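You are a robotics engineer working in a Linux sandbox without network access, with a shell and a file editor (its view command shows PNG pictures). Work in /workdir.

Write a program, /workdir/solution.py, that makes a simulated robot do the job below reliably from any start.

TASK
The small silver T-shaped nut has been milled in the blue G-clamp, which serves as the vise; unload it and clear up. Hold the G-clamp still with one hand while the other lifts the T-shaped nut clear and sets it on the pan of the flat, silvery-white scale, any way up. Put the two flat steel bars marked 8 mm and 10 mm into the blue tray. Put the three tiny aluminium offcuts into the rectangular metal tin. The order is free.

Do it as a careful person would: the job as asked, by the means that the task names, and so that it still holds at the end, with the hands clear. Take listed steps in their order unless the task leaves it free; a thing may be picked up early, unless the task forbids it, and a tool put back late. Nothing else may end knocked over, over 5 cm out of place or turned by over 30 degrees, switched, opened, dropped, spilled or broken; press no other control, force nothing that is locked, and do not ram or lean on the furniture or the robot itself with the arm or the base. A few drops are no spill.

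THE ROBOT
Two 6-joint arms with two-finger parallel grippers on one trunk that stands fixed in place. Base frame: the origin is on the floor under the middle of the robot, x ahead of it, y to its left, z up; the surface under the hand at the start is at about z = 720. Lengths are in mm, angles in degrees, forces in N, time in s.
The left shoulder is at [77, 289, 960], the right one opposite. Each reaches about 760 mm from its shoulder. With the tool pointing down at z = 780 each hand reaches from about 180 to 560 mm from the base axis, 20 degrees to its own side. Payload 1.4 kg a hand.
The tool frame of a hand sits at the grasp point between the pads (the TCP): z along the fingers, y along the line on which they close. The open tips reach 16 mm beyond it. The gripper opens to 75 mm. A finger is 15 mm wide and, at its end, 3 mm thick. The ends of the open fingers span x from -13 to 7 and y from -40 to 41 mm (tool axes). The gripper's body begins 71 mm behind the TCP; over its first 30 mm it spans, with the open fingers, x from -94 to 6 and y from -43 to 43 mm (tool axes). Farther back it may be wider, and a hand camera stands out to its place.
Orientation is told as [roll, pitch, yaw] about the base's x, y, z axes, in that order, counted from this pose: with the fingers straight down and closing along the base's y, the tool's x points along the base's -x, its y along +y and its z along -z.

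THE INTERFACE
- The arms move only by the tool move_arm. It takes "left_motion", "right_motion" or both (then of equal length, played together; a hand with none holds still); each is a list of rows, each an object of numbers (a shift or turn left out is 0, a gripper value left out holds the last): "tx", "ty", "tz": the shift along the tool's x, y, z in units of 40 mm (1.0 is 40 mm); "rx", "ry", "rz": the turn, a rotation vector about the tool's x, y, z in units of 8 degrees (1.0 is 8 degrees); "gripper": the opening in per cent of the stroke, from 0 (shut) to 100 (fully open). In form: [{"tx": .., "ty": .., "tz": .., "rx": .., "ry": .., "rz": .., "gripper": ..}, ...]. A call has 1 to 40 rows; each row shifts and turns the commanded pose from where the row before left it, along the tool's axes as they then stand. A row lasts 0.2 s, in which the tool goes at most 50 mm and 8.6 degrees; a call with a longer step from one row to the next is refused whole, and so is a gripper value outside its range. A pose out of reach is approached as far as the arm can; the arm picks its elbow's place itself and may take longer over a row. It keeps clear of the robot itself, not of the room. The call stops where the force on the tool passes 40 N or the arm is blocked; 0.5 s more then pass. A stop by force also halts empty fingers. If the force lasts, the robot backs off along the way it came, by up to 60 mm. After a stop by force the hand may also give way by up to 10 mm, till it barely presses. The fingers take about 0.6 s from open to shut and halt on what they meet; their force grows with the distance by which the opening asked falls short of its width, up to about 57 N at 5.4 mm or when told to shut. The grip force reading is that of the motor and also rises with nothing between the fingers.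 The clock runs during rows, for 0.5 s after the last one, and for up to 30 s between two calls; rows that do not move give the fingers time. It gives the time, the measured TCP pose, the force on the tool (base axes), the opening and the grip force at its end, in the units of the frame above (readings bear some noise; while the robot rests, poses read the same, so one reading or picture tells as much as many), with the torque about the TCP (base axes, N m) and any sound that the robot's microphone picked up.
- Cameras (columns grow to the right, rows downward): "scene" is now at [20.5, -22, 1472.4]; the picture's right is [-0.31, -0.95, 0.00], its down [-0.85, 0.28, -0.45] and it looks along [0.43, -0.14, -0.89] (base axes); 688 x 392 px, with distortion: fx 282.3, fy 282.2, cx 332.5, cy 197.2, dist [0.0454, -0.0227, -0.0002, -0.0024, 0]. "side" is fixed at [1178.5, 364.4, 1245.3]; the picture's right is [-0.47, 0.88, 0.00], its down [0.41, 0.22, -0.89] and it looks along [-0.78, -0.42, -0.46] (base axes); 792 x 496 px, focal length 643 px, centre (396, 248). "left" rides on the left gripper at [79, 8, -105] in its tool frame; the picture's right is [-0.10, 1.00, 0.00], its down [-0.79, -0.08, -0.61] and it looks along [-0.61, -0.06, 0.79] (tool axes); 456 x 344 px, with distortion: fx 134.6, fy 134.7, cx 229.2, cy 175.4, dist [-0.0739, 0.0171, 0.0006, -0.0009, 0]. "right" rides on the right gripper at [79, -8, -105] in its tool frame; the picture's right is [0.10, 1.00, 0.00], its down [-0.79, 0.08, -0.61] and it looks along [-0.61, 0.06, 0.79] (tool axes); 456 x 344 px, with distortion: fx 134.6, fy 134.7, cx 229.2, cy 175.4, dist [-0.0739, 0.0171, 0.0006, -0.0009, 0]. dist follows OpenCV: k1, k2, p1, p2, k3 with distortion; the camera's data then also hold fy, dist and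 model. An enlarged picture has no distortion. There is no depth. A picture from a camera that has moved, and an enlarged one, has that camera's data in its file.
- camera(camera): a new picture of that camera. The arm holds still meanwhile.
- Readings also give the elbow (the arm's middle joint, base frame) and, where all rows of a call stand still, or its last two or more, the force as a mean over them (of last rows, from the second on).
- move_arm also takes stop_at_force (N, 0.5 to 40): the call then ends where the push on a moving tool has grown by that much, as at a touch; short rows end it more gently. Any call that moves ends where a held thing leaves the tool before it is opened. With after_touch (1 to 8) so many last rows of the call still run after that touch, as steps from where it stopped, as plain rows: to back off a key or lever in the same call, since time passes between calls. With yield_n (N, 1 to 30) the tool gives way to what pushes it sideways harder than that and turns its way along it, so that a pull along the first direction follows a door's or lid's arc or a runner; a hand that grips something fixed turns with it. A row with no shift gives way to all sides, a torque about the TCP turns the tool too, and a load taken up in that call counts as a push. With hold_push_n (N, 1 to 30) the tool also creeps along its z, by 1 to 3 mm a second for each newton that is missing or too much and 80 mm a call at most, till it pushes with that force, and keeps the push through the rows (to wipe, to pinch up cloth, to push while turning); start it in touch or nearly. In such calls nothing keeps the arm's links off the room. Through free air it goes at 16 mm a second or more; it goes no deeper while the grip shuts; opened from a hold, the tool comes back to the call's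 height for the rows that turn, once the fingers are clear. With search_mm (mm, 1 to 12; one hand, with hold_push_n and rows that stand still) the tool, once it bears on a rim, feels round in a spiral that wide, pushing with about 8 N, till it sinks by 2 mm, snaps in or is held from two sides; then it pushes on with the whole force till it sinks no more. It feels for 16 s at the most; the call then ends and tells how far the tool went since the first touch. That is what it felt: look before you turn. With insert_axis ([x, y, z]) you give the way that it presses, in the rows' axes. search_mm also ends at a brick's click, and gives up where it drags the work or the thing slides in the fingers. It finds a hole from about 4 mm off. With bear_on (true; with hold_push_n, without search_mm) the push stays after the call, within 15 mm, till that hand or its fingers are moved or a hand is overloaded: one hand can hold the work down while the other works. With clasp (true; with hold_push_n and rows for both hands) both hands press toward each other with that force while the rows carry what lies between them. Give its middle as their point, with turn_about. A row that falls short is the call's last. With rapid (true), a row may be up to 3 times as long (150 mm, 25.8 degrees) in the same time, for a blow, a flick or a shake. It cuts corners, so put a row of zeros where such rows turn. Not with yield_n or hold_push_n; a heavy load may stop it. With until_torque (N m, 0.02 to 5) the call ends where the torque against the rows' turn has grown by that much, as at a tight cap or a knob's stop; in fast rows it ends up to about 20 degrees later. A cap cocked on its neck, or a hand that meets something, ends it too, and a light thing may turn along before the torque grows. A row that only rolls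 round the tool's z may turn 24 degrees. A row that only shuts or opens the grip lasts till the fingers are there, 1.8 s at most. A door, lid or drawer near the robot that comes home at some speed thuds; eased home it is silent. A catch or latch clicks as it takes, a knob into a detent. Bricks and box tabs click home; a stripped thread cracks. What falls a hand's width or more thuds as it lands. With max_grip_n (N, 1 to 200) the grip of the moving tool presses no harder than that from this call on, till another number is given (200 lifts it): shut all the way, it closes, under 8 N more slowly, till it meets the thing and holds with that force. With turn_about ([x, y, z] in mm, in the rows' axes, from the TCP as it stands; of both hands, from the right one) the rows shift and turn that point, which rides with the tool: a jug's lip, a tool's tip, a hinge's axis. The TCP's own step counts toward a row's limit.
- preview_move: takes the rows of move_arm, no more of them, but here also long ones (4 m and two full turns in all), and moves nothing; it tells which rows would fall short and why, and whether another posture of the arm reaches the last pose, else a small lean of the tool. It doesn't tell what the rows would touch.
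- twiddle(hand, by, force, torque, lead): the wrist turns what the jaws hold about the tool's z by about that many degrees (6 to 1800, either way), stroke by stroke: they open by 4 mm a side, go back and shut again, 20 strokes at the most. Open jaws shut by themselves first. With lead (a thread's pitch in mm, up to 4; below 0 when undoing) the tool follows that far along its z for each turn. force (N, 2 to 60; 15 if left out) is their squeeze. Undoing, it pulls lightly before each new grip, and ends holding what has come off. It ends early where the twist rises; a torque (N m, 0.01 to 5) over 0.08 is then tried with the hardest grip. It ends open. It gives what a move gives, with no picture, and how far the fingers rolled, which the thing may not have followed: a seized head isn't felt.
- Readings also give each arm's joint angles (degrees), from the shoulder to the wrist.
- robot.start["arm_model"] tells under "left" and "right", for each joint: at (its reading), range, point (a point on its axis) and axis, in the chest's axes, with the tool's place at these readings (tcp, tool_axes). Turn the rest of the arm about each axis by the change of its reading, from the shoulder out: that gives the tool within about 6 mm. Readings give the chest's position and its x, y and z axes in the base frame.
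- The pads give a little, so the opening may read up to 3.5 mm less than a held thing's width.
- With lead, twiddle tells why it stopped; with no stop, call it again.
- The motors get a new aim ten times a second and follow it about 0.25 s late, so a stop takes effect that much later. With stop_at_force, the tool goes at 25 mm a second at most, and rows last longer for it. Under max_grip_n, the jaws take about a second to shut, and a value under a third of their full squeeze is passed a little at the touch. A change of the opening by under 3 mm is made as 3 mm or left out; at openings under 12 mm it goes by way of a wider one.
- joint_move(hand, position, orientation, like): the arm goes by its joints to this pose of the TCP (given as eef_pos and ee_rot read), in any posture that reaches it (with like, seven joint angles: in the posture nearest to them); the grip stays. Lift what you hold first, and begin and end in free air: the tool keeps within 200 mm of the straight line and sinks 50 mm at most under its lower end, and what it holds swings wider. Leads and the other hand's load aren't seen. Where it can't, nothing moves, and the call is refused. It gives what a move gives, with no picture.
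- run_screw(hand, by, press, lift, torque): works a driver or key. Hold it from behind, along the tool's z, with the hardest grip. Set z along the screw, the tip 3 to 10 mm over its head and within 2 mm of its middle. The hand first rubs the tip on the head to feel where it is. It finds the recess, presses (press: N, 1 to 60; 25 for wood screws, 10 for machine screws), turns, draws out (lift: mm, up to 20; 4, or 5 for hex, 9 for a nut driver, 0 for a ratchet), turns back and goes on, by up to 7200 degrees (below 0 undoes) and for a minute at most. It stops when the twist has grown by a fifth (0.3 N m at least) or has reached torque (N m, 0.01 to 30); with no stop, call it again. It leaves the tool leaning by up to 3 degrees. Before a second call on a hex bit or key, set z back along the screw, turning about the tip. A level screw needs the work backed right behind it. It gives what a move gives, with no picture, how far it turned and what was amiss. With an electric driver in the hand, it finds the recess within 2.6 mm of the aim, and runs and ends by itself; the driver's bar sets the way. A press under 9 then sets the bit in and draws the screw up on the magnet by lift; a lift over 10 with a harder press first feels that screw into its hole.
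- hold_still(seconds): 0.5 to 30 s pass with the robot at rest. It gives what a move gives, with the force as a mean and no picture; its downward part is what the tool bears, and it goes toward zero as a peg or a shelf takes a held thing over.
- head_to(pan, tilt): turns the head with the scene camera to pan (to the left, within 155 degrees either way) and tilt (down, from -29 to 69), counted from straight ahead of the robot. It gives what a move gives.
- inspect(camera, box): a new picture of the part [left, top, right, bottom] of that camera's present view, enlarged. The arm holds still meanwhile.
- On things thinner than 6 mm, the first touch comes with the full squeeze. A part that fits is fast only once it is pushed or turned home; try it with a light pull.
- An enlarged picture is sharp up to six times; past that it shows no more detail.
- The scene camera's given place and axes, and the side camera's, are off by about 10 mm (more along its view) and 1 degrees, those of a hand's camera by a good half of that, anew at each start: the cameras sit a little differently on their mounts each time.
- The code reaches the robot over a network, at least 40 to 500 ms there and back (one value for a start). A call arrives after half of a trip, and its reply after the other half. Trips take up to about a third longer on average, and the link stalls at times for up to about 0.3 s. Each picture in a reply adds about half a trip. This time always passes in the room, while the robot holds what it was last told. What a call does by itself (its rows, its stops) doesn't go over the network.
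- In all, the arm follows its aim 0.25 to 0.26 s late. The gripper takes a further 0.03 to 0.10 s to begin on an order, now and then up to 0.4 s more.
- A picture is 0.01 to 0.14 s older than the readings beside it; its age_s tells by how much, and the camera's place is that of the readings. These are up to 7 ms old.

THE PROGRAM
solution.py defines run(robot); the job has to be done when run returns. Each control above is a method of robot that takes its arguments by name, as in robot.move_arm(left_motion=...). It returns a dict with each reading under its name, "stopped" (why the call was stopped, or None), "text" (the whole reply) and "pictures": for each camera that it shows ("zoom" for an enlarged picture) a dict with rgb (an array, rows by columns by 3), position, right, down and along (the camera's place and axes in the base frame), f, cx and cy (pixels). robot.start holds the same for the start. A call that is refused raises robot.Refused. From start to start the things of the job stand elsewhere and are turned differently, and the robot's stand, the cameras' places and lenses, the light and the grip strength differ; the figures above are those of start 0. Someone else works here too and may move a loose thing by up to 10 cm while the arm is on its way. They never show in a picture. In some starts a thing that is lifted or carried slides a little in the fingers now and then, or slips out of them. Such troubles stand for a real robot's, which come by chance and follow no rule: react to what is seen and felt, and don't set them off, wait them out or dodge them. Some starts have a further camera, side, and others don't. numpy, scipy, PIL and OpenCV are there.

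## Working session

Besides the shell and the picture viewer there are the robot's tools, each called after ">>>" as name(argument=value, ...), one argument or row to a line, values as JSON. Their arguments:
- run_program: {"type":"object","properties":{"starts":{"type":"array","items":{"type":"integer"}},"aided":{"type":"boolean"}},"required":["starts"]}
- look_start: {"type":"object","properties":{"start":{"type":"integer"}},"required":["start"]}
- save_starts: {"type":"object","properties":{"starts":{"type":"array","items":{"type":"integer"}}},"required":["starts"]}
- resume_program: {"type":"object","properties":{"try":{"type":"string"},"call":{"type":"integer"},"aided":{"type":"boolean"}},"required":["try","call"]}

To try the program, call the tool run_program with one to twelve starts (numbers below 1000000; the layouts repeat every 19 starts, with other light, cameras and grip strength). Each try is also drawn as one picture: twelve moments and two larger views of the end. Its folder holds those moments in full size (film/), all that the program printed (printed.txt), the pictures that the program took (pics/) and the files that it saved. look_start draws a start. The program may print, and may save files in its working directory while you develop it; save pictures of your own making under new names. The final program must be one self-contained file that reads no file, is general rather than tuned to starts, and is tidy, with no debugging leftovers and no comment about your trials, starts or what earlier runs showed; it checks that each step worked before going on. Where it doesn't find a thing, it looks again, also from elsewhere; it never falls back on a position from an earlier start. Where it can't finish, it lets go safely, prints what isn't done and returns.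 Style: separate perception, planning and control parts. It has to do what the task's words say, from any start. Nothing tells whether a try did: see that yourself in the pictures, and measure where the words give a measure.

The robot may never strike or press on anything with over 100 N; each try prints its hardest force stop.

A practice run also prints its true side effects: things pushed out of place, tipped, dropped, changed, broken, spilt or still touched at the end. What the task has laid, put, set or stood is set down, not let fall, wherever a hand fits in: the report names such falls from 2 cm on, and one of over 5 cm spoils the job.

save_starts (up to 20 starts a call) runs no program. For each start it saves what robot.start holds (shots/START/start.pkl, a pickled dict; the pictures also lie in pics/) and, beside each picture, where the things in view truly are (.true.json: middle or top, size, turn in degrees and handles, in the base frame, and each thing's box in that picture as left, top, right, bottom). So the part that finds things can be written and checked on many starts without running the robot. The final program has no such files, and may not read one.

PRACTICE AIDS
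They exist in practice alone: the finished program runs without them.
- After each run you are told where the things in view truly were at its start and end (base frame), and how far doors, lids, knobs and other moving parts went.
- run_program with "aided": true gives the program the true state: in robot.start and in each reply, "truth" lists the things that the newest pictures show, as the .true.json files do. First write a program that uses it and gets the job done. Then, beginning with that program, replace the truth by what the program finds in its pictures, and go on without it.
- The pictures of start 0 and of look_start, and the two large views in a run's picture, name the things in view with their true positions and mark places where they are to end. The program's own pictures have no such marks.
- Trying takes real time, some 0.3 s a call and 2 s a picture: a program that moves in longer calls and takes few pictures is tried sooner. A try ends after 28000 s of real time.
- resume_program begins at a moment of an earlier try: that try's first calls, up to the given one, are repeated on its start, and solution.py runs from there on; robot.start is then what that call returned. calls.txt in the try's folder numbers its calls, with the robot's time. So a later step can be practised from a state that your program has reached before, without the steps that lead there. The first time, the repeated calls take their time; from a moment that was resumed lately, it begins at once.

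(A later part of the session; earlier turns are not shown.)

```bash
cd /workdir; cat src/c_belief.py src/d_world.py
```

```text
class Thing:
    """A part that has been found. Its share of the belief is x, y, yaw and its three sizes."""

    def __init__(self, shape, slot, level=BENCH):
        self.shape, self.slot, self.level, self.stowed = shape, slot, level, False

    def frame(self, mean):
        x, y, yaw = mean[self.slot[:3]]
        return pose((x, y, self.level), about(Z, yaw))

    def stretch(self, mean):
        return mean[self.slot[3:]] / self.shape.size

    def points(self, mean, local):
        return apply(self.frame(mean), local * self.stretch(mean))

    def distance(self, mean, points, within):
        """The signed distance of points from the part, capped at within."""
        local = apply(inverse(self.frame(mean)), points) / self.stretch(mean)
        near = (np.abs(local) < self.shape.size * [0.5, 0.5, 1] + within + 2).all(-1)
        result = np.full(points.shape[:-1], float(within))
        result[near] = np.minimum(self.shape.distance(local[near]), within)
        return result

    def outside(self, mean, spots):
        """How far points on the bench lie outside the rectangle that the part covers."""
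        local = apply(inverse(self.frame(mean)), np.insert(spots[..., :2], 2, 0, -1))
        over = np.abs(local[..., :2]) - mean[self.slot[3:5]] / 2
        return Shape.joined(over[..., 0], over[..., 1])


class Trace:
    """The model edges that one view should show, and where they fall in it."""

    def __init__(self, view, things, occluders, mean, locate):
        self.view, self.things, self.locate = view, things, locate
        camera = locate(mean, view)
        self.local, columns = [], []
        for index, thing in enumerate(things):
            edges = thing.shape.edges
            sight = unit(apply(inverse(thing.frame(mean)), camera[:3, 3]) - edges.point)
            side = edges.radius * unit(np.cross(edges.tangent, sight))
            local = edges.point + edges.radius * unit(side)
            seen = np.einsum("nfk,nk->nf", edges.faces, sight).max(1) > 0.08
            seen &= view.shows(apply(inverse(camera), thing.points(mean, local)))
            seen[seen] = ~self.hidden(thing.points(mean, local[seen]), camera[:3, 3], occluders, mean)
            self.local.append(local[seen])
            here, ahead = (apply(inverse(camera), thing.points(mean, local[seen] + k * edges.tangent[seen]))
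                           for k in (0, 1))
            step = view.pixels(ahead) - view.pixels(here)
            columns.append((np.full(len(step), index), 1000 * index + edges.line[seen], unit(step),
                            np.minimum(np.linalg.norm(step, axis=1) * thing.shape.spacing / 3, 1),
                            thing.shape.blur * view.focal[0] / np.linalg.norm(here, axis=1),
                            np.abs(edges.tangent[seen]).argmax(1)))
        self.owner, self.line, self.tangent, self.share, self.blur, self.axis = map(np.concatenate, zip(*columns))

    @staticmethod
    def hidden(points, eye, occluders, mean):
        path = points[:, None] + unit(eye - points)[:, None] * np.arange(3, 120, 2.0)[:, None]
        low = (path[..., 2] < BENCH + 55) & (np.linalg.norm(path - eye, axis=-1) > 10)
        inside = np.zeros(low.shape, bool)
        for thing in occluders:
            inside[low] |= thing.distance(mean, path[low], 0) < -0.9
        return inside.any(1)

    def pixels(self, mean):
        points = np.concatenate([thing.points(mean, local) for thing, local in zip(self.things, self.local)])
        return self.view.pixels(apply(inverse(self.locate(mean, self.view)), points))

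    def slopes(self, mean, active):
        base, nudges = self.pixels(mean), 1e-5 * np.eye(len(mean))[active]
        return np.stack([(self.pixels(mean + nudge) - base) / 1e-5 for nudge in nudges], -1)

    def measure(self, mean, slack):
        """Offsets across the edges, their weights, and how surely each edge point was found."""
        across, distance = self.view.nearest_edges(self.pixels(mean), self.tangent)
        tolerance = np.hypot(0.9, self.blur)
        trust = self.share * np.exp(-0.5 * (distance / np.maximum(tolerance, slack)) ** 2)
        alike = np.bincount(self.line, trust)[self.line]
        variance = 0.5 + slack ** 2 + alike * (0.04 + 0.5 * self.blur ** 2)
        return across, trust / variance, self.share * (distance < 1.5 * tolerance)

    def unexplained(self, mean):
        """Which of the view's edgels lie off all model edges."""
        if not len(self.owner):
            return np.ones(len(self.view.points), bool)
        pixels = self.pixels(mean)
        distance, index = cKDTree(pixels).query(self.view.points, 3)
        index = np.minimum(index, len(pixels) - 1)
        across = np.abs(((self.view.points[:, None] - pixels[index]) * self.tangent[index, ::-1] * [1, -1]).sum(-1))
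        return ~((across < 2 + 3 * self.blur[index]) & (distance < 3 + 6 * self.blur[index])).any(1)


Fit = namedtuple("Fit", "mean covariance support extent")


class Belief:
    """A Gaussian belief over the poses of the parts and the errors of the cameras and arms."""

    def __init__(self):
        self.mean, self.covariance = np.zeros(0), np.zeros((0, 0))
        self.random = np.random.default_rng(0)

    def add(self, mean, deviation):
        slot = len(self.mean) + np.arange(len(deviation))
        self.mean = np.append(self.mean, np.zeros(len(slot)))
        self.covariance = np.pad(self.covariance, (0, len(slot)))
        self.reset(slot, mean, deviation)
        return slot

    def tie(self, slot, value, sources):
        """Make new entries share the errors of the older ones from which they were worked out."""
        slopes = np.array([value(self.mean + nudge) - value(self.mean) for nudge in 1e-5 * np.eye(len(self.mean))[sources]])
        mixing = np.eye(len(self.mean))
        mixing[np.ix_(slot, sources)] = slopes.T / 1e-5
        self.covariance = mixing @ self.covariance @ mixing.T

    def truncate(self, size):
        self.mean, self.covariance = self.mean[:size], self.covariance[:size, :size]

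    def fade(self, slot, kept, deviation):
        """Let part of what is known of a wandering error lapse."""
        self.mean[slot] *= kept
        self.covariance[slot] *= kept
        self.covariance[:, slot] *= kept
        self.loosen(slot, np.sqrt(1 - kept ** 2) * deviation)

    def reset(self, slot, mean, deviation):
        self.mean[slot] = mean
        self.covariance[slot] = self.covariance[:, slot] = 0
        self.loosen(slot, deviation)

    def loosen(self, slot, deviation):
        self.covariance[slot, slot] += np.square(deviation)

    def adopt(self, fit):
        self.mean, self.covariance = fit.mean, fit.covariance

    def fit(self, views, things, occluders, locate, camera_slots, search=True):
        """Align the things' edges with the pictures; the belief itself stays as it is."""
        active = np.concatenate([camera_slots] + [thing.slot for thing in things]).astype(int)
        prior, mean = self.covariance[np.ix_(active, active)], self.mean.copy()
        traces = [Trace(view, things, occluders, mean, locate) for view in views if things]
        if search and sum(len(trace.owner) for trace in traces):
            mean[active] += self.search(traces, active, prior)
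            traces = [Trace(view, things, occluders, mean, locate) for view in views]
        traces = [trace for trace in traces if len(trace.owner)]
        if not traces:
            return Fit(mean, self.covariance, dict.fromkeys(things, 0.0), dict.fromkeys(things, 0.0))
        normal = np.concatenate([trace.tangent[:, ::-1] * [1, -1] for trace in traces])
        slopes = np.einsum("nk,nkm->nm", normal, np.concatenate([trace.slopes(mean, active) for trace in traces]))
        for slack in (3.0, 2.5, 2.0, 1.5, 1.0, 0.5, 0.0, 0.0):
            across, weight, found = map(np.concatenate, zip(*[trace.measure(mean, slack) for trace in traces]))
            information = slopes.T @ (slopes * weight[:, None])
            pull = slopes.T @ (weight * across) + information @ (mean - self.mean)[active]
            gain = self.covariance[:, active] @ inverse(np.eye(len(active)) + information @ prior)
            mean = self.mean + gain @ pull
        covariance = self.covariance - gain @ information @ self.covariance[active]
        owner, share = (np.concatenate([getattr(trace, name) for trace in traces]) for name in ("owner", "share"))
        extent = np.bincount(owner, share, len(things))
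        support = np.bincount(owner, found, len(things)) / np.maximum(extent, 1e-6)
        return Fit(mean, (covariance + covariance.T) / 2, dict(zip(things, support)), dict(zip(things, extent)))

    def search(self, traces, active, prior):
        """A coarse-to-fine random search along the belief's widest directions."""
        values, axes = np.linalg.eigh(prior)
        root = axes * np.sqrt(np.maximum(values, 0))
        stride = 1 + sum(len(trace.owner) for trace in traces) // 400
        traces = [trace for trace in traces if len(trace.owner)]
        motions = [trace.slopes(self.mean, active)[::stride] @ root for trace in traces]
        stacked = np.concatenate(motions).reshape(-1, len(active))
        _, spread, modes = np.linalg.svd(stacked / np.sqrt(len(stacked) / 2), full_matrices=False)
        modes, spread = modes[spread > 0.7], spread[spread > 0.7]
        if not len(spread):
            return np.zeros(len(active))
        motions = [(motion @ modes.T).astype(np.float32) for motion in motions]
        pixels = [trace.pixels(self.mean)[::stride] for trace in traces]
        count = int(np.clip(150 * spread[0], 400, 4000))
        trials = self.random.normal(0, 1.2, (count, len(spread)))
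        trials[0] = 0
        for reach in np.geomspace(max(spread[0] / 4, 2.5), 1.3, 4 + int(spread[0] > 8) * 3):
            score = -0.5 * np.square(trials).sum(1)
            for trace, base, motion in zip(traces, pixels, motions):
                moved = base + (trials @ motion.reshape(-1, len(spread)).T).reshape(len(trials), -1, 2)
                distance = trace.view.edge_distance(moved, direction_bin(trace.tangent[::stride]))
                score += 0.6 * np.exp(-0.5 * np.square(distance / reach)) @ trace.share[::stride]
            best = trials[np.argsort(-score)[:count // 25]]
            jitter = self.random.normal(0, np.minimum(0.5, 0.6 * reach / spread), (14 * len(best), len(spread)))
            trials = np.concatenate([best, np.repeat(best, 14, 0) + jitter])
        return root @ modes.T @ trials[0]


class ArmModel:
    """Where a hand and its camera truly are, given the pose that the motors read."""

    WANDER = np.array([1.1, 1.1, 1.1, 0.004, 0.004, 0.003])

    def __init__(self, belief, kinematics, mount):
        self.belief, self.kinematics, self.mount = belief, kinematics, mount
        self.offsets = belief.add(0, radians([0.5, 0.6, 0.5, 3.3, 1.4, 3.1]))
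        self.sag = belief.add(0, radians([0.5, 0.5, 1.0, 0.5]))
        self.stand = belief.add(0, [13, 2, 4, 0.01, 0.01, 0.001])
        self.lens = belief.add(0, [3, 3, 8, 0.007, 0.007, 0.007])
        self.wander = belief.add(0, self.WANDER)
        self.slots = np.concatenate([self.offsets, self.sag, self.stand, self.lens, self.wander])
        self.last_seen = pose()

    def tool(self, reading, mean=None):
        mean = self.belief.mean if mean is None else mean
        joints = self.kinematics.solve(reading)[0]
        _, shoulder, elbow, wrist, yaw, _ = np.moveaxis(joints, -1, 0)
        pitch = shoulder + elbow + wrist
        load = vectors(np.sin(shoulder), np.sin(shoulder + elbow), np.sin(pitch), np.tanh(3 * yaw))
        bent = joints + mean[self.offsets]
        bent[..., 1:5] += load * mean[self.sag]
        root, wander = pose(self.kinematics.root), mean[self.wander]
        plain, true = self.kinematics.forward(np.stack([joints, bent]))
        true = root @ twist(mean[self.stand]) @ inverse(root) @ true @ inverse(plain) @ reading
        return pose(true[..., :3, 3] + wander[:3], rot(wander[3:]) @ true[..., :3, :3])

    def reading(self, tool, rounds=3):
        """What the motors must read for the hand to be at a pose."""
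        reading = tool
        for _ in range(rounds):
            reading = tool @ inverse(self.tool(reading)) @ reading
        return reading

    def eye(self, mean=None):
        """The camera's pose in the tool frame."""
        return self.mount @ twist((self.belief.mean if mean is None else mean)[self.lens])

    def camera(self, mean, view):
        return self.tool(view.given @ inverse(self.mount), mean) @ self.eye(mean)

    def arrive(self, view):
        """Take note that the arm has moved on since its last picture."""
        distance, angle = apart(self.last_seen, view.given)
        self.belief.fade(self.wander, 0.9 * np.exp(-distance / 200 - angle), self.WANDER)
        self.last_seen = view.given


def place_of(frame):
    return np.array([frame[0, 3], frame[1, 3], np.arctan2(frame[1, 0], frame[0, 0])])


def cast(view, camera, pixels, height):
    """Where the rays through pixels meet a level plane."""
    rays = view.rays(pixels) @ camera[:3, :3].T
    return (camera[:3, 3] + rays * ((height - camera[2, 3]) / np.minimum(rays[:, 2:], -1e-3)))[:, :2]


def edge_nearness(sights, height, origin, cell, shape):
    """On a grid in a level plane: how near an edge of each direction is, and last how near any are."""
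    points, tangents = [], []
    for view, camera in sights:
        free = view.blocked[tuple(np.round(view.points[:, ::-1]).astype(int).T)] == 0
        here, ahead = (cast(view, camera, (view.points + k * view.tangents)[free], height) for k in (0, 1))
        points.append((here - origin) / cell)
        tangents.append(unit(ahead - here))
    near = np.exp(-0.5 * np.square(distance_maps(np.concatenate(points), np.concatenate(tangents), shape) / 1.4))
    busy = near.mean(0, keepdims=True)
    return np.round(100 * np.concatenate([near - busy, busy])).astype(np.int16)


def match_outline(shape, sights, level, region, allowed):
    """Yield the places (x, y, yaw) in a region at which a part's outline meets the edges seen, best first."""
    outline, cell = shape.outline, np.clip(shape.radius / 25, 1.0, 2.5)
    spots = vectors(*np.meshgrid(*[np.arange(low, high, cell) for low, high in region.T]))
    (rows, columns), rim = spots.shape[:2], int(shape.radius / cell) + 2
    near = edge_nearness(sights, level + outline.point[:, 2].mean(), region[0] - rim * cell, cell,
                         (rows + 2 * rim, columns + 2 * rim))

    def mean_at(points, layers):
        total = np.zeros((rows, columns), np.int16)
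        for (u, v), layer in zip(np.round(points[:, :2] / cell).astype(int) + rim, layers):
            total += near[layer, v:v + rows, u:u + columns]
        return total / np.float32(100 * max(len(points), 1))

    lengthwise = np.abs(outline.tangent[:, 0]) > 0.7
    best, best_yaw = np.zeros((2, rows, columns), np.float32)
    for yaw in np.arange(0, shape.period, 1.6 * cell / shape.radius):
        turn = about(Z, yaw).T
        along, across = (mean_at(outline.point[part] @ turn, direction_bin(outline.tangent[part] @ turn))
                         for part in (lengthwise, ~lengthwise))
        score = (along + across + np.minimum(along, across)) / 3
        if len(shape.lettering):
            score += 0.3 * mean_at(shape.lettering @ turn, itertools.repeat(BINS))
        best_yaw[score > best] = yaw
        np.maximum(best, score, out=best)
    good = best > 0.2
    best[good] *= allowed(spots[good])
    while best.max() > 0.2:
        v, u = np.unravel_index(best.argmax(), best.shape)
        yield np.append(spots[v, u], best_yaw[v, u])
        cv2.circle(best, (int(u), int(v)), int(0.45 * shape.size[1] / cell), 0, -1)


def blueness(sights, points):
    """How much bluer than red the pictures are at these points, from -1 to 1."""
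    colours = [np.zeros((0, 3))]
    for view, camera in sights:
        local = apply(inverse(camera), points)
        colours.append(sample(view.rgb, view.pixels(local))[view.shows(local)])
    red, _, blue = np.concatenate(colours).T
    return np.median((blue - red) / (blue + red + 1)) if len(red) else 0.0


Trial = namedtuple("Trial", "likeness place thing fit")

# How like a part something must look to be taken for it from afar and from close by, and to be worth a closer look.
SURE, LIKELY, FAINT = 0.65, 0.55, 0.33


class World:
    """What is known of the bench: the parts on it and the errors of the cameras and arms."""

    REGION = np.array([[130.0, -780.0], [860.0, 780.0]])

    def __init__(self, arms):
        self.belief = Belief()
        self.head = self.belief.add(0, [5, 5, 18, 0.013, 0.013, 0.013])
        self.models = {hand: ArmModel(self.belief, arm.kinematics, arm.mount) for hand, arm in arms.items()}
        self.lasting = len(self.belief.mean)
        self.things = []
        self.clutter = None

    def locate(self, mean, view):
        if view.camera == "scene":
            return view.given @ twist(mean[self.head])
        return self.models[view.camera].camera(mean, view)

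    def sights(self, views):
        return [(view, self.locate(self.belief.mean, view)) for view in views]

    def frame(self, thing):
        return thing.frame(self.belief.mean)

    def size(self, thing):
        return self.belief.mean[thing.slot[3:]]

    def all(self, shape):
        return [thing for thing in self.things if thing.shape.name == shape.name]

    def first(self, shape):
        return next(iter(self.all(shape)), None)

    def holders(self):
        return [thing for thing in self.things if thing.shape.floor]

    def over_floor(self, holder, spots):
        """Which spots lie well within the floor of a holder."""
        local, floor = apply(inverse(self.frame(holder)), np.insert(spots, 2, 0, -1)), holder.shape.floor
        return (np.abs(local[..., :2] - floor.middle) < np.divide(floor.size, 2) - 8).all(-1)

    def lies_in(self, thing, holder):
        return thing.level > BENCH and self.over_floor(holder, self.frame(thing)[:2, 3])

    def new_thing(self, shape, place, level, spread=(2.5, 2.5, 0.05)):
        return Thing(shape, self.belief.add(np.append(place, shape.size), np.append(spread, shape.slack)), level)

    def sighted_thing(self, view, shape, place, level, spread):
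        """A part supposed at a place in a picture: it moves with the errors of that camera."""
        thing = self.new_thing(shape, place, level, spread)
        marks = apply(self.frame(thing), [[0, 0, shape.size[2]], [10, 0, shape.size[2]]])
        rays = apply(inverse(self.locate(self.belief.mean, view)), marks)

        def seen_place(mean):
            camera = self.locate(mean, view)
            ways = rays @ camera[:3, :3].T
            middle, ahead = camera[:3, 3] + ways * (marks[:, 2:] - camera[2, 3]) / ways[:, 2:]
            return np.append(middle[:2], (ahead - middle) @ about(Z, place[2])[:, 1] / 10)

        self.belief.tie(thing.slot[:3], seen_place, self.camera_slots(view))
        return thing

    def stow(self, shape, holder, local):
        """Add a part that lies at a known place in a holder."""
        thing = self.new_thing(shape, place_of(self.frame(holder) @ local), BENCH + holder.shape.floor.height)
        self.belief.tie(thing.slot[:2], lambda mean: (holder.frame(mean) @ local)[:2, 3], holder.slot[:3])
        thing.stowed = True
        self.things.append(thing)
        return thing

    def camera_slots(self, view):
        return self.head if view.camera == "scene" else self.models[view.camera].slots

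    def showing(self, views, thing):
        points = thing.points(self.belief.mean, thing.shape.outline.point)
        return [view for view, camera in self.sights(views) if view.shows(apply(inverse(camera), points)).any()]

    def gap(self, thing, other, mean):
        """The distance between the footprints of two parts."""
        return min(b.outside(mean, a.points(mean, a.shape.outline.point)).min()
                   for a, b in ((thing, other), (other, thing)))

    def fit(self, views, things):
        occluders = self.things + [thing for thing in things if thing not in self.things]
        return self.belief.fit(views, things, occluders, self.locate, self.camera_slots(views[0]))

    def calibrate_mount(self, view):
        """Find a hand's camera relative to its open fingertips."""
        model, size = self.models[view.camera], len(self.belief.mean)
        tips = self.new_thing(FINGERTIPS, np.zeros(3), 0, np.zeros(3))
        fit = self.belief.fit([view], [tips], [], lambda mean, _: model.eye(mean), model.lens)
        if fit.support[tips] > 0.75:
            self.belief.adopt(fit)
        self.belief.truncate(size)
        return fit.support[tips] > 0.75

    def likeness(self, views, thing, mean):
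        """How well the pictures bear a part out: its edges are there, both ways, and no others cross it."""
        shape = thing.shape
        near = [other for other in self.things if other is not thing and self.gap(thing, other, mean) < 40]
        found, shown, stray, ink, length = np.zeros(3), np.zeros(3), 0, 0, 1
        for view in views:
            trace = Trace(view, [thing] + near, self.things + [thing], mean, self.locate)
            own = trace.owner == 0
            if not own.any():
                continue
            found += np.bincount(trace.axis[own], trace.measure(mean, 0)[2][own], 3)
            shown += np.bincount(trace.axis[own], trace.share[own], 3)
            length += (trace.share * trace.blur)[own].sum() / shape.blur * shape.spacing
            top = thing.level + mean[thing.slot[5]]
            depth = thing.outside(mean, cast(view, self.locate(mean, view), view.points[trace.unexplained(mean)], top))
            stray += np.count_nonzero((depth < 6) & (depth > -shape.blank))
            ink += np.count_nonzero(depth < -shape.blank) * (len(shape.lettering) > 0)
        weakest = (found[:2] / np.maximum(shown[:2], 6)).min()
        tidiness = -stray / length * (1 if shape.blank else 0.3)
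        return (found.sum() / max(shown.sum(), 1) + weakest) / 2 + tidiness + min(ink / length / 2, 0.15)

    def colour_fits(self, views, thing):
        """The tray is bluer than the bench round it, and the tin is not."""
        if thing.shape not in (TRAY, TIN):
            return True
        inside, outside = (blueness(self.sights(views), thing.points(self.belief.mean, thing.shape.outline.point * scale))
                           for scale in ([0.8, 0.8, 1], [1.5, 1.6, 0]))
        return (inside - outside > 0.11) == (thing.shape is TRAY)

    def free_spots(self, shape, level, spots):
        """Where the middle of such a part could be at a level, given the other parts."""
        free, held = np.ones(len(spots), bool), np.full(len(spots), level == BENCH)
        margin = 0.35 * shape.size[:2].min()
        for other in self.things:
            if other.shape is CLAMP:
                free &= other.distance(self.belief.mean, np.insert(spots, 2, level + 4, 1), 50) > min(margin, 6)
            elif other.shape.floor and BENCH + other.shape.floor.height == level:
                held |= self.over_floor(other, spots)
            elif other.level == level:
                free &= other.outside(self.belief.mean, spots) > margin
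        return free & held

    def try_thing(self, views, shape, place, level, spread=(2.5, 2.5, 0.05)):
        """The likeness of a part supposed at a place, and the belief that would result."""
        size = len(self.belief.mean)
        thing = self.sighted_thing(views[0], shape, place, level, spread)
        views, trial = self.showing(views, thing), Trial(-1.0, place, thing, None)
        if views and self.colour_fits(views, thing):
            fit = self.fit(views, [thing])
            trial = Trial(self.likeness(views, thing, fit.mean), place, thing, fit)
        self.belief.truncate(size)
        return trial

    def candidates(self, views, shapes, region, levels=(BENCH,), count=4):
        """Trials of a part at the likeliest places in a region, best first."""
        trials = []
        for shape, level in itertools.product(shapes, levels):
            if self.free_spots(shape, level, cuboid(*np.linspace(*region, 15).T, [0])[:, :2]).any():
                places = match_outline(shape, self.sights(views), level, region, partial(self.free_spots, shape, level))
                trials += [self.try_thing(views, shape, place, level) for place in itertools.islice(places, count)]
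        return sorted(trials, key=lambda trial: -trial.likeness)

    def admit(self, views, candidates, wanted, least):
        """Add the best candidates to the world, as far as they are convincing."""
        found = []
        for likeness, place, thing, _ in candidates:
            if len(found) < wanted and likeness > least - 0.1 and self.free_spots(thing.shape, thing.level, place[None, :2]):
                trial = self.try_thing(views, thing.shape, place, thing.level)
                if trial.likeness > least:
                    self.belief.adopt(trial.fit)
                    self.things.append(trial.thing)
                    found.append(trial.thing)
        return found

    def find_near(self, views, shapes, point, reach, least):
        """Look round a point for one part, on the bench and in the holders, and add it to the world."""
        levels = {BENCH} | {BENCH + holder.shape.floor.height for holder in self.holders() if shapes[0].radius < 50}
        candidates = self.candidates(views, shapes, point[:2] + [[-reach], [reach]], sorted(levels))
        return next(iter(self.admit(views, candidates, 1, least)), None)

    def shows_elsewhere(self, views, thing):
        """Whether the pictures show a part some way off the place where it is believed to be."""
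        middle = self.frame(thing)[:2, 3]
        self.things.remove(thing)
        candidates = self.candidates(views, [thing.shape], middle + [[-120], [120]], [thing.level], 2)
        self.things.append(thing)
        return any(trial.likeness > SURE and np.linalg.norm(trial.place[:2] - middle) > 12 for trial in candidates)

    def map_clutter(self, views):
        """Note where strong edges that belong to no known part suggest other things on the bench."""
        spots = []
        for view, camera in self.sights(views):
            pixels = view.points[view.strengths > 0.45]
            foreign = np.ones(len(pixels), bool)
            for thing, share in itertools.product(self.things, (-0.6, 0, 0.5, 1)):
                height = thing.level + share * thing.shape.size[2]
                foreign &= thing.outside(self.belief.mean, cast(view, camera, pixels, height)) > 5
            spots.append(cast(view, camera, pixels[foreign], BENCH + 8))
        spots = np.concatenate(spots)
        self.clutter = cKDTree(spots[cKDTree(spots).query(spots, [8])[0][:, 0] < 6])

    def observe(self, views):
        """Correct the belief with a hand's pictures, and tell how well each part in them was borne out."""
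        self.models[views[0].camera].arrive(views[0])
        things = [thing for thing in self.things if self.showing(views, thing)]
        fit = self.fit(views, things)
        doubted = [thing for thing in things if fit.support[thing] < 0.4]
        if doubted:
            rest = self.fit(views, [thing for thing in things if thing not in doubted])
            fit = Fit(rest.mean, rest.covariance, fit.support | rest.support, fit.extent | rest.extent)
        if sum(fit.extent[thing] for thing in things if fit.support[thing] > 0.55) > 25:
            self.belief.adopt(fit)
        return fit

    def in_sight(self, thing, eye):
        """The share of a part's top outline that no other part hides from a point."""
        points = thing.points(self.belief.mean, thing.shape.outline.point)
        return 1 - Trace.hidden(points, eye, [other for other in self.things if other is not thing],
                                self.belief.mean).mean()

    def forget(self):
        self.things = []
        self.belief.truncate(self.lasting)
```

```bash
cd /workdir; cat src/e_plan.py src/f_control.py
```

```text
# ======================================================================================
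# Planning
# ======================================================================================

# A pose of a hand relative to a part, before and after the fingers have turned the part into line
# with them, with the opening to come in with and the width to expect.
Grasp = namedtuple("Grasp", "cost hand thing local held opening width lean roll")
# A pose of a hand relative to a holder at which a carried part stands on the holder's floor.
Drop = namedtuple("Drop", "cost thing local")
# All that it takes to put one part away; hold is the other hand's grasp of the clamp, if one is needed.
Plan = namedtuple("Plan", "cost grasp drop hold")

BARRED = 100.0
TRAVEL_HEIGHT = 72.0
COLUMN = (0.0, 25.0, 50.0, 75.0)
RELEASE_SPARE = 7.0
# The front, side and top of the beam on which the arms stand.
BEAM = np.array([150.0, 420.0, 860.0])


def other_hand(hand):
    return HANDS[1 - HANDS.index(hand)]


def holdable_lines():
    """Stretches of the clamp that two fingers can grip squarely: both ends and the width."""
    line = clamp_centre_line()
    frame = [[*a + 4 * unit(b - a), *b - 4 * unit(b - a), 21.5] for a, b in zip(line, line[1:])]
    return np.array(frame + [[start, *SCREW_AXIS, end, *SCREW_AXIS, 11.6] for start, end in ((-76, -62), (-15, 0))])


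HOLDS = holdable_lines()


def shortfall(value, wanted, scale):
    return np.square(np.maximum(wanted - value, 0) / scale)


def clearance_cost(clearance, wanted=10.0, least=1.0):
    return shortfall(clearance, wanted, 3) + BARRED * (clearance < least)


def crowding_cost(gap):
    return shortfall(gap, 38, 7)


def carry_points(frames, points):
    """Each set of points taken through its own frame."""
    return points @ frames[:, :3, :3].swapaxes(1, 2) + frames[:, None, :3, 3]


def lowest(tool, opening):
    """The height of the hand's lowest point."""
    balls = apply(tool, Gripper.BALLS[:, :3])[..., 2] - Gripper.BALLS[:, 3]
    return np.minimum(apply(tool, Gripper.fingers(opening))[..., 2].min(-1), balls.min(-1))


def beyond_beam(tool):
    """How far each of the hand's balls lies in front of the beam, beside it and above it."""
    x, y, z = np.moveaxis(apply(tool, Gripper.BALLS[:, :3]), -1, 0)
    return vectors(x, np.abs(y), z) - BEAM


def pinch_pose(axes, spot, tip_height, band, opening):
    """Tool poses whose lower tip is at tip_height and whose pads meet a band of heights over a spot."""
    tips = carry_points(pose(axes=axes), Gripper.fingers(opening))[..., 2].min(1)
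    pads = apply(pose(axes=axes), Gripper.PAD)
    heights = pads[..., 2] + (tip_height - tips)[:, None]
    touching = (heights > band[0]) & (heights < np.maximum(band[1], heights.min(1, keepdims=True) + 3))
    middle = (pads * touching[..., None]).sum(1) / np.maximum(touching.sum(1), 1)[:, None]
    return pose(np.column_stack([spot - middle[:, :2], tip_height - tips]), axes)


class Planner:
    """Chooses poses for the hands by random search on smooth costs."""

    def __init__(self, world):
        self.world = world
        self.random = np.random.default_rng(1)

    def minimise(self, cost, bounds, count=900):
        low, high = np.array(bounds, float).T
        trials = self.random.uniform(low, high, (count, len(low)))
        for scale in np.geomspace(0.1, 0.012, 6):
            costs = cost(trials)
            best = trials[np.argsort(costs)[:14]]
            jitter = self.random.normal(0, scale * (high - low), (12 * len(best), len(low)))
            trials = np.concatenate([best, np.clip(np.repeat(best, 12, 0) + jitter, low, high)])
        return best[:1], costs.min()

    @staticmethod
    def with_dear_part(costs, dear, keep=200):
        """Add a slow cost for the best candidates only, and rule out the others."""
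        chosen = np.argsort(costs)[:keep]
        total = costs + 10 * BARRED
        total[chosen] = costs[chosen] + dear(chosen)
        return total

    def bearing(self, hand, point):
        offset = point[:2] - self.world.models[hand].kinematics.root[:2]
        return np.arctan2(offset[1], offset[0])

    def reach_cost(self, hand, tools, rise=TRAVEL_HEIGHT):
        """The cost of coming near the beam at each pose, and near the joints' limits there and on the way up."""
        model = self.world.models[hand]
        readings = model.reading(tools, 2)
        margin, above = degrees(model.kinematics.margin(np.stack([readings, raised(readings, rise)])))
        beam = (np.linalg.norm(np.maximum(beyond_beam(readings), 0), axis=-1) - Gripper.BALLS[:, 3]).min(-1)
        return (shortfall(np.maximum(margin, 0), 12, 5) + (margin < 1e-6) * (BARRED - margin)
                + shortfall(above, 6, 4) + clearance_cost(beam, 26, 12))

    def distance(self, points, skip=(), within=30.0):
        """The distance of points from the nearest known part."""
        result, low = np.full(points.shape[:-1], within), points[..., 2] < BENCH + 52 + within
        for thing in self.world.things:
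            if thing not in skip and low.any():
                result[low] = np.minimum(result[low], thing.distance(self.world.belief.mean, points[low], within))
        return result

    def obstacle_cost(self, tools, fingers, floor, skip):
        """The cost of coming near parts and clutter with the hand, and near the floor with its body."""
        points, balls = carry_points(tools, fingers), apply(tools, Gripper.BALLS[:, :3])
        body = np.minimum(self.distance(balls, within=50.0), balls[..., 2] - floor) - Gripper.BALLS[:, 3]
        clutter, low = np.full(points.shape[:-1], 8.0), points[..., 2] < BENCH + 18
        clutter[low] = np.minimum(self.world.clutter.query(points[low][:, :2], distance_upper_bound=8)[0], 8)
        return (clearance_cost(self.distance(points, skip, 12.0).min(1)) + clearance_cost(body.min(1), 14, 3)
                + shortfall(clutter.min(1), 8, 3))

    def grasp(self, hand, thing, hold=None):
        """The best way for a hand to take a small part by two opposite sides, beside the other hand's hold."""
        frame, (length, width, height) = self.world.frame(thing), self.world.size(thing)
        yaw, bearing = np.arctan2(frame[1, 0], frame[0, 0]), self.bearing(hand, frame[:3, 3])
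        long = length > Gripper.STROKE - 20

        def poses(trials):
            heading, lean, roll, slide, spare = trials.T
            turn = heading - yaw
            skew = wrap(2 * turn) / 2 if long else wrap(4 * turn) / 4
            across = np.where(long | (np.abs(np.cos(turn)) > np.sqrt(0.5)), width, length)
            span = np.minimum(length * np.abs(np.sin(turn)) + width * np.abs(np.cos(turn)),
                              (across + 24 * np.abs(np.sin(skew))) / np.maximum(np.cos(skew), 0.1))
            opening = np.minimum(span + 2 * spare, Gripper.STROKE)
            spot = frame[:2, 3] + slide[:, None] * vectors(np.cos(heading - skew), np.sin(heading - skew))
            band = (thing.level, thing.level + min(height, 12))
            return pinch_pose(attitude(heading, lean, roll), spot, thing.level + 1, band, opening), opening, skew, across

        def cost(trials):
            _, lean, roll, slide, spare = trials.T
            tools, opening, skew, _ = poses(trials)
            costs = (np.square(degrees(skew) / (9 if long else 14)) + BARRED * (np.abs(skew) > radians(40 if long else 45))
                     + np.square(degrees(roll) / (3.5 if long else 5)) + np.square((degrees(lean) - 18) / 25)
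                     + np.square(slide / (0.1 * length)) + shortfall(spare, 12, 4) + self.reach_cost(hand, tools))

            def dear(chosen):
                result = self.obstacle_cost(tools[chosen], Gripper.fingers(opening[chosen]), thing.level, [thing])
                if hold:
                    column = raised(tools[chosen], np.array(COLUMN)[:, None])
                    gap = self.arm_gap(hand, column, 50, self.tool(hold)[None], hold.opening).min(0)
                    result += crowding_cost(gap) + BARRED * (gap < 8)
                return result
            return self.with_dear_part(costs, dear)

        best, total = self.minimise(cost, [(bearing - 2.3, bearing + 2.3), radians([0, 54]), radians([-12, 12]),
                                           (-0.3 * length, 0.3 * length), (4, 12)])
        tool, opening, skew, across = (values[0] for values in poses(best))
        local = inverse(frame) @ tool
        held = pose(axes=about(Z, -skew)) @ local
        held[:3, 3] -= held[:3, 1] * (held[:3, 1] @ (held[:3, 3] - height / 3 * Z))
        return Grasp(total, hand, thing, local, held, opening, across, best[0, 1], best[0, 2])

    def tool(self, plan):
        """The pose of the hand at a grasp or a drop, by what is now known of its part."""
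        return self.world.frame(plan.thing) @ plan.local

    def load(self, grasp):
        """Points on a grasped part, in the tool frame."""
        length, width, height = self.world.size(grasp.thing)
        grid = cuboid(np.linspace(-length, length, int(length / 8) + 1) / 2, np.linspace(-width, width, 4) / 2, (0, height))
        return apply(inverse(grasp.held), grid)

    def drop(self, grasp, holder, goal):
        """The best pose at which to set a grasped part down near one of a holder's spots."""
        frame, load, spots, leeway = self.world.frame(holder), self.load(grasp), np.array(goal.spots), goal.leeway
        bearing, level = self.bearing(grasp.hand, frame[:3, 3]), BENCH + holder.shape.floor.height
        points = np.concatenate([load, Gripper.fingers(grasp.width + 2 * RELEASE_SPARE)])
        skip = [grasp.thing] + [holder] * (holder.shape is SCALE)
        tilt_scale = 6 if grasp.thing.shape in BAR else 14

        def poses(trials):
            spot = spots[np.minimum(trials[:, 0].astype(int), len(spots) - 1)] + trials[:, 1:3]
            turned = pose(axes=attitude(*trials[:, 3:].T))
            middle = apply(frame, np.insert(spot, 2, 0, 1)) - apply(turned, load.mean(0))
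            middle[:, 2] = level + 1 - apply(turned, points)[..., 2].min(1)
            return pose(middle) @ turned

        def cost(trials):
            tools = poses(trials)
            tilt = degrees(np.hypot(trials[:, 4] - grasp.lean, trials[:, 5] - grasp.roll))
            costs = (np.square(trials[:, 1:3] / leeway).sum(1) + np.square(tilt / tilt_scale)
                     + 0.3 * np.square(trials[:, 3] - bearing) + self.reach_cost(grasp.hand, tools))

            def dear(chosen):
                room = self.distance(apply(tools[chosen], load) * [1, 1, 0] + (level + 4) * Z, skip, 8.0).min(1)
                return self.obstacle_cost(tools[chosen], points, level, skip) + shortfall(room, 8, 2)
            return self.with_dear_part(costs, dear, 300)

        best, total = self.minimise(cost, [(0, len(spots)), *[(-side, side) for side in leeway],
                                           (bearing - 1.9, bearing + 1.9), radians([0, 54]), radians([-12, 12])], 1500)
        return Drop(total, holder, inverse(frame) @ poses(best)[0])

    def arm_balls(self, hand, tools, opening):
        """Balls (centres and radii) that cover the hand and the forearm at each pose."""
        kinematics = self.world.models[hand].kinematics
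        links = kinematics.links(kinematics.solve(tools)[0])
        fingers = Gripper.fingers(opening)[1::5]
        parts = [(apply(tools, fingers), 4), (apply(tools, Gripper.BALLS[:, :3]), Gripper.BALLS[:, 3]),
                 (apply(links[4], np.outer([-30, -65], X)), 32), (apply(links[3], np.outer([0, 35], Z)), 42),
                 (apply(links[2], vectors(-60, 0, np.arange(0, 240, 45))), 36)]
        radii = [np.broadcast_to(radius, centres.shape[-2]) for centres, radius in parts]
        return np.concatenate([centres for centres, _ in parts], -2), np.concatenate(radii)

    def arm_gap(self, hand, tools, opening, other_tools, other_opening):
        """For each pose of one hand, the least distance between the arms over all poses of the other."""
        centres, radii = self.arm_balls(hand, tools, opening)
        others, other_radii = self.arm_balls(other_hand(hand), other_tools, other_opening)
        gaps = [cKDTree(others[:, other_radii == radius].reshape(-1, 3)).query(centres)[0] - radius
                for radius in np.unique(other_radii)]
        return (np.min(gaps, 0) - radii).min(-1)

    def hold(self, clamp, plan):
        """The best way for the other hand to grip the clamp's frame or screw while a plan is carried out."""
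        grasp = plan.grasp
        hand, frame = other_hand(grasp.hand), self.world.frame(clamp)
        bearing = self.bearing(hand, frame[:3, 3])
        working, onward = raised(self.tool(grasp), np.array(COLUMN)), self.onward(plan)

        def poses(trials):
            index = np.minimum(trials[:, 0].astype(int), len(HOLDS) - 1)
            start, end = (apply(frame, HOLDS[index, k:k + 3]) for k in (0, 3))
            middle, width = start + (trials[:, :1] - index[:, None]) * (end - start), HOLDS[index, 6]
            heading = np.arctan2(*(end - start).T[1::-1]) + trials[:, 1]
            heading += np.pi * (np.cos(heading - bearing - trials[:, 5]) < 0)
            opening = width + 2 * trials[:, 4]
            band = middle[:, 2:] - 2, middle[:, 2:] + 2
            axes = attitude(heading, *trials[:, 2:4].T)
            return pinch_pose(axes, middle[:, :2], middle[:, 2] - 10, band, opening), opening, width

        def cost(trials):
            tools, opening, width = poses(trials)
            costs = (np.square(degrees(trials[:, 1]) / 4) + np.square(degrees(trials[:, 3]) / 8) + 0.5 * (width < 15)
                     + np.square((degrees(trials[:, 2]) - 18) / 30) + shortfall(trials[:, 4], 10, 4)
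                     + self.reach_cost(hand, tools))

            def dear(chosen):
                fingers = Gripper.fingers(opening[chosen])
                points = carry_points(tools[chosen], fingers)
                inside = self.distance(np.concatenate([points, points + 7 * Z], 1), within=12.0).min(1)
                gap, later = (self.arm_gap(hand, tools[chosen], 45, poses_of_other, grasp.opening)
                              for poses_of_other in (working, onward))
                return (self.obstacle_cost(tools[chosen], fingers, BENCH, [clamp]) + clearance_cost(inside, 8)
                        + crowding_cost(gap) + np.minimum(shortfall(later, 35, 8), 6))
            return self.with_dear_part(costs, dear, 500)

        best, total = self.minimise(cost, [(0, len(HOLDS)), radians([-8, 8]), radians([0, 56]), radians([-20, 20]),
                                           (6, 12), (-0.6, 0.6)], 2500)
        tool, opening, width = (values[0] for values in poses(best))
        local = inverse(frame) @ tool
        return Grasp(total, hand, clamp, local, local, opening, width, best[0, 2], best[0, 3])

    def onward(self, plan):
        return self.route(plan.grasp.hand, self.tool(plan.grasp), self.tool(plan.drop), plan.grasp.opening)

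    def transfer(self, hand, thing, holder, goal, hold=None):
        grasp = self.grasp(hand, thing, hold)
        drop = self.drop(grasp, holder, goal)
        return Plan(grasp.cost + drop.cost + (hold.cost if hold else 0), grasp, drop, hold)

    def plan(self, thing, holder, goal, clamp=None):
        """The best plan for either hand, if there is any. With a clamp, hold and grasp are adapted in turns."""
        plans = [self.transfer(hand, thing, holder, goal) for hand in HANDS]
        if clamp:
            plans, lone = [], [plan for plan in plans if plan.cost < BARRED]
            for plan in lone:
                for _ in range(3):
                    plan = self.transfer(plan.grasp.hand, thing, holder, goal, self.hold(clamp, plan))
                    plans.append(plan)
        return min((plan for plan in plans if plan.cost < BARRED), key=lambda plan: plan.cost, default=None)

    def viewpoint(self, hand, point, turn=0.0, lean=0.3, distance=220.0, steepness=1.0):
        """A pose from which the hand's camera looks down on a point, past the fingers."""
        eye, bearing = self.world.models[hand].eye(), self.bearing(hand, point)

        def poses(trials):
            tools = pose(point + trials[:, :3], attitude(trials[:, 3], trials[:, 4]))
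            return raised(tools, np.maximum(BENCH + TRAVEL_HEIGHT + 10 - lowest(tools, Gripper.STROKE), 0))

        def cost(trials):
            tools = poses(trials)
            sight = point - apply(tools, eye[:3, 3])
            aside = np.arccos(np.clip((unit(sight) * (tools[:, :3, :3] @ unit(Z - 0.3 * X))).sum(1), -1, 1))
            return (np.square(aside / 0.3) + np.square(steepness * np.arccos(-unit(sight)[:, 2]) / 0.5)
                    + np.square((np.linalg.norm(sight, axis=1) - distance) / 50) + 3 * self.reach_cost(hand, tools, 0)
                    + np.square((trials[:, 3] - bearing - turn) / 0.25) + np.square((trials[:, 4] - lean) / 0.25))

        best, _ = self.minimise(cost, [(-300, 300), (-300, 300), (80, 230), (bearing - 1.2, bearing + 1.2), (0, 0.8)])
        return poses(best)[0]

    def route(self, hand, start, goal, opening):
        """Waypoints that rise from one pose, cross above everything by turning the joints, and sink to another."""
        model = self.world.models[hand]
        ends = np.array([start, goal])
        high = raised(ends, np.maximum(BENCH + TRAVEL_HEIGHT - lowest(ends, opening), 0))
        joints = model.kinematics.solve(model.reading(high))[0]
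        share = np.linspace(0, 1, 3 + int(np.abs(joints[1] - joints[0]).max() / radians(6)))[1:-1]
        across = model.tool(model.kinematics.forward(joints[0] + np.outer(share, joints[1] - joints[0])))
        bottom = lowest(high, opening)
        across = raised(across, bottom[0] + share * (bottom[1] - bottom[0]) - lowest(across, opening))
        beyond = beyond_beam(across) - Gripper.BALLS[:, 3:] - 20
        across = raised(across, np.maximum(np.where(beyond[..., :2].max(-1) < 0, -beyond[..., 2], 0).max(-1), 0))
        return np.concatenate([high[:1], across, high[1:], ends[1:]])

    def standoff(self, hand, tool, thing):
        """The lowest safe pose above another from which the hand's camera sees a part well."""
        model = self.world.models[hand]
        poses = raised(tool, TRAVEL_HEIGHT + np.array([0, 30, 60, 90]))
        shares = [self.world.in_sight(thing, eye) for eye in apply(poses, model.eye()[:3, 3])]
        reached = model.kinematics.margin(model.reading(poses)) > 0
        return poses[np.argmax(np.minimum(shares, 0.9) * reached)]


# ======================================================================================
# Control
# ======================================================================================

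# The clamp is held lightly, since a full squeeze would twist it into line with the fingers.
FULL_GRIP, LIGHT_GRIP = 200.0, 14.0


class Trouble(Exception):
    """A step did not go as planned."""


def read_pose(reply, hand):
    axes = Rotation.from_euler("xyz", reply[hand + "_ee_rot"], degrees=True).as_matrix() @ DOWN
    return pose(reply[hand + "_eef_pos"], axes)


class Arm:
    """Drives one arm. Poses here are those that the motors read."""

    FRICTION = radians([0.2, 0.8, 0.45, 0.4, 0.2, 0.25])
    ROW_TURN = radians(6)
    ROWS_PER_CALL = 40

    def __init__(self, robot, hand, reply):
        self.robot, self.hand = robot, hand
        self.kinematics = Kinematics(reply["chest position"], hand)
        self.read(reply)
        self.command = self.reading
        self.wide = View(robot.camera(camera=hand)["pictures"][hand], hand)
        self.mount = inverse(self.reading) @ self.wide.given
        self.parking = self.kinematics.forward(radians([90 * self.kinematics.side, 5, 95, 80, 0, 0]))

    def read(self, reply):
        self.reading, self.opening = read_pose(reply, self.hand), reply[self.hand + "_opening"]

    def joints(self, reading):
        return np.clip(self.kinematics.solve(reading)[0], self.kinematics.LOW - 0.03, self.kinematics.HIGH + 0.03)

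    def send(self, rows, **options):
        for first in range(0, len(rows), self.ROWS_PER_CALL):
            reply = self.robot.move_arm(**{self.hand + "_motion": rows[first:first + self.ROWS_PER_CALL]}, **options)
            self.read(reply)
            if reply["stopped"] or "out of reach" in reply["text"]:
                self.halt(reply["stopped"] or "fell short")

    def halt(self, reason):
        """After a call that was cut short, the command is wherever the arm has got to."""
        self.command = self.reading
        raise Trouble(f"the {self.hand} arm {reason}")

    def rows_to(self, command):
        """The rows that take the commanded pose straight to another."""
        distance, angle = apart(self.command, command)
        count = max(1, int(np.ceil(max(distance / 48, angle / radians(8.4)))))
        path = blend(self.command, command, np.linspace(0, 1, count + 1))
        self.command = command
        numbers = [(*step[:3, 3] / 40, *degrees(rotvec(step[:3, :3])) / 8) for step in inverse(path[:-1]) @ path[1:]]
        return [dict(zip(("tx", "ty", "tz", "rx", "ry", "rz"), map(float, row))) for row in numbers]

    def follow(self, waypoints, stride=30.0, opening=None, rest=1):
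        """Run through waypoints, starting and ending gently and leading each joint by its friction."""
        path = np.array([self.reading, *waypoints])
        joints = self.joints(path)
        distances, angles = np.array(list(map(apart, path, path[1:]))).T
        turns = np.maximum(angles, np.abs(np.diff(joints, axis=0)).max(1))
        lengths = np.maximum(np.maximum(distances / stride, turns / self.ROW_TURN), 1e-3)
        marks, rows = np.append(0, np.cumsum(lengths)), []
        ease = np.minimum(np.arange(1, 3 + int(marks[-1] * 1.1)) * 0.35, 1)
        ease = np.minimum(ease, ease[::-1])
        lead, last = self.joints(self.command) - joints[0], joints[0]
        for mark in np.cumsum(ease) / ease.sum() * marks[-1]:
            index = min(np.searchsorted(marks, mark), len(lengths)) - 1
            aim = self.joints(blend(path[index], path[index + 1], (mark - marks[index]) / lengths[index]))
            lead, last = np.clip(lead + 3 * (aim - last), -self.FRICTION, self.FRICTION), aim
            rows += self.rows_to(self.kinematics.forward(aim + lead))
        rows += [{"tz": 0.0} for _ in range(rest)]
        if opening is not None:
            rows[len(rows) // 2]["gripper"] = float(100 * opening / Gripper.STROKE)
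        self.send(rows)
        if apart(self.reading, self.kinematics.forward(last))[0] > 30:
            self.halt("did not get where it was sent")

    def grip(self, opening, force=FULL_GRIP):
        self.send([{"gripper": float(100 * min(opening / Gripper.STROKE, 1))}], max_grip_n=force)

    def settle_parked(self):
        """Give the robot the parking pose outright, so that the commanded pose is known again."""
        turns = Rotation.from_matrix(self.parking[:3, :3] @ DOWN).as_euler("xyz", degrees=True)
        self.read(self.robot.joint_move(hand=self.hand, position=self.parking[:3, 3].tolist(), orientation=turns.tolist()))
        self.command = self.parking

    def picture(self, point, zoom):
        """An enlarged picture round a point that is given in the camera's frame."""
        box = self.wide.box(self.wide.pixels(point), zoom)
        for _ in range(3):
            view = View(self.robot.inspect(camera=self.hand, box=box)["pictures"]["zoom"], self.hand)
            if apart(view.given, self.reading @ self.mount)[0] < 1.5:
                break
            self.read(self.robot.hold_still(seconds=0.5))
        return view


class Head:
    """Covers the bench with enlarged pictures from the scene camera."""

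    FOCAL = 1250.0

    def __init__(self, robot):
        self.robot = robot

    def pictures(self, pan, roots):
        self.robot.head_to(pan=pan, tilt=58)
        wide = View(self.robot.camera(camera="scene")["pictures"]["scene"], "scene")
        grid = cuboid(*[np.arange(low, high + 1, 20) for low, high in World.REGION.T], [BENCH + 15])
        grid = grid[np.min([np.linalg.norm((grid - root)[:, :2], axis=1) for root in roots], 0) < 800]
        pixels = np.clip(wide.pixels(apply(inverse(wide.given), grid)), 0, wide.size)
        zoom = self.FOCAL / wide.focal[0]
        width, height = wide.size / zoom
        boxes = []
        for row in self.centres(pixels[:, 1], height):
            band = pixels[np.abs(pixels[:, 1] - row) < height / 3, 0]
            boxes += [wide.box(np.array([column, row]), zoom) for column in self.centres(band, width)]
        return [View(self.robot.inspect(camera="scene", box=box)["pictures"]["zoom"], "scene") for box in boxes]

    @staticmethod
    def centres(values, size):
        """The middles of overlapping tiles that cover a range."""
        low, high = values.min() + size / 2, values.max() - size / 2
        return np.linspace(low, high, 1 + int(np.ceil(max(high - low, 0) / (0.9 * size))))
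```

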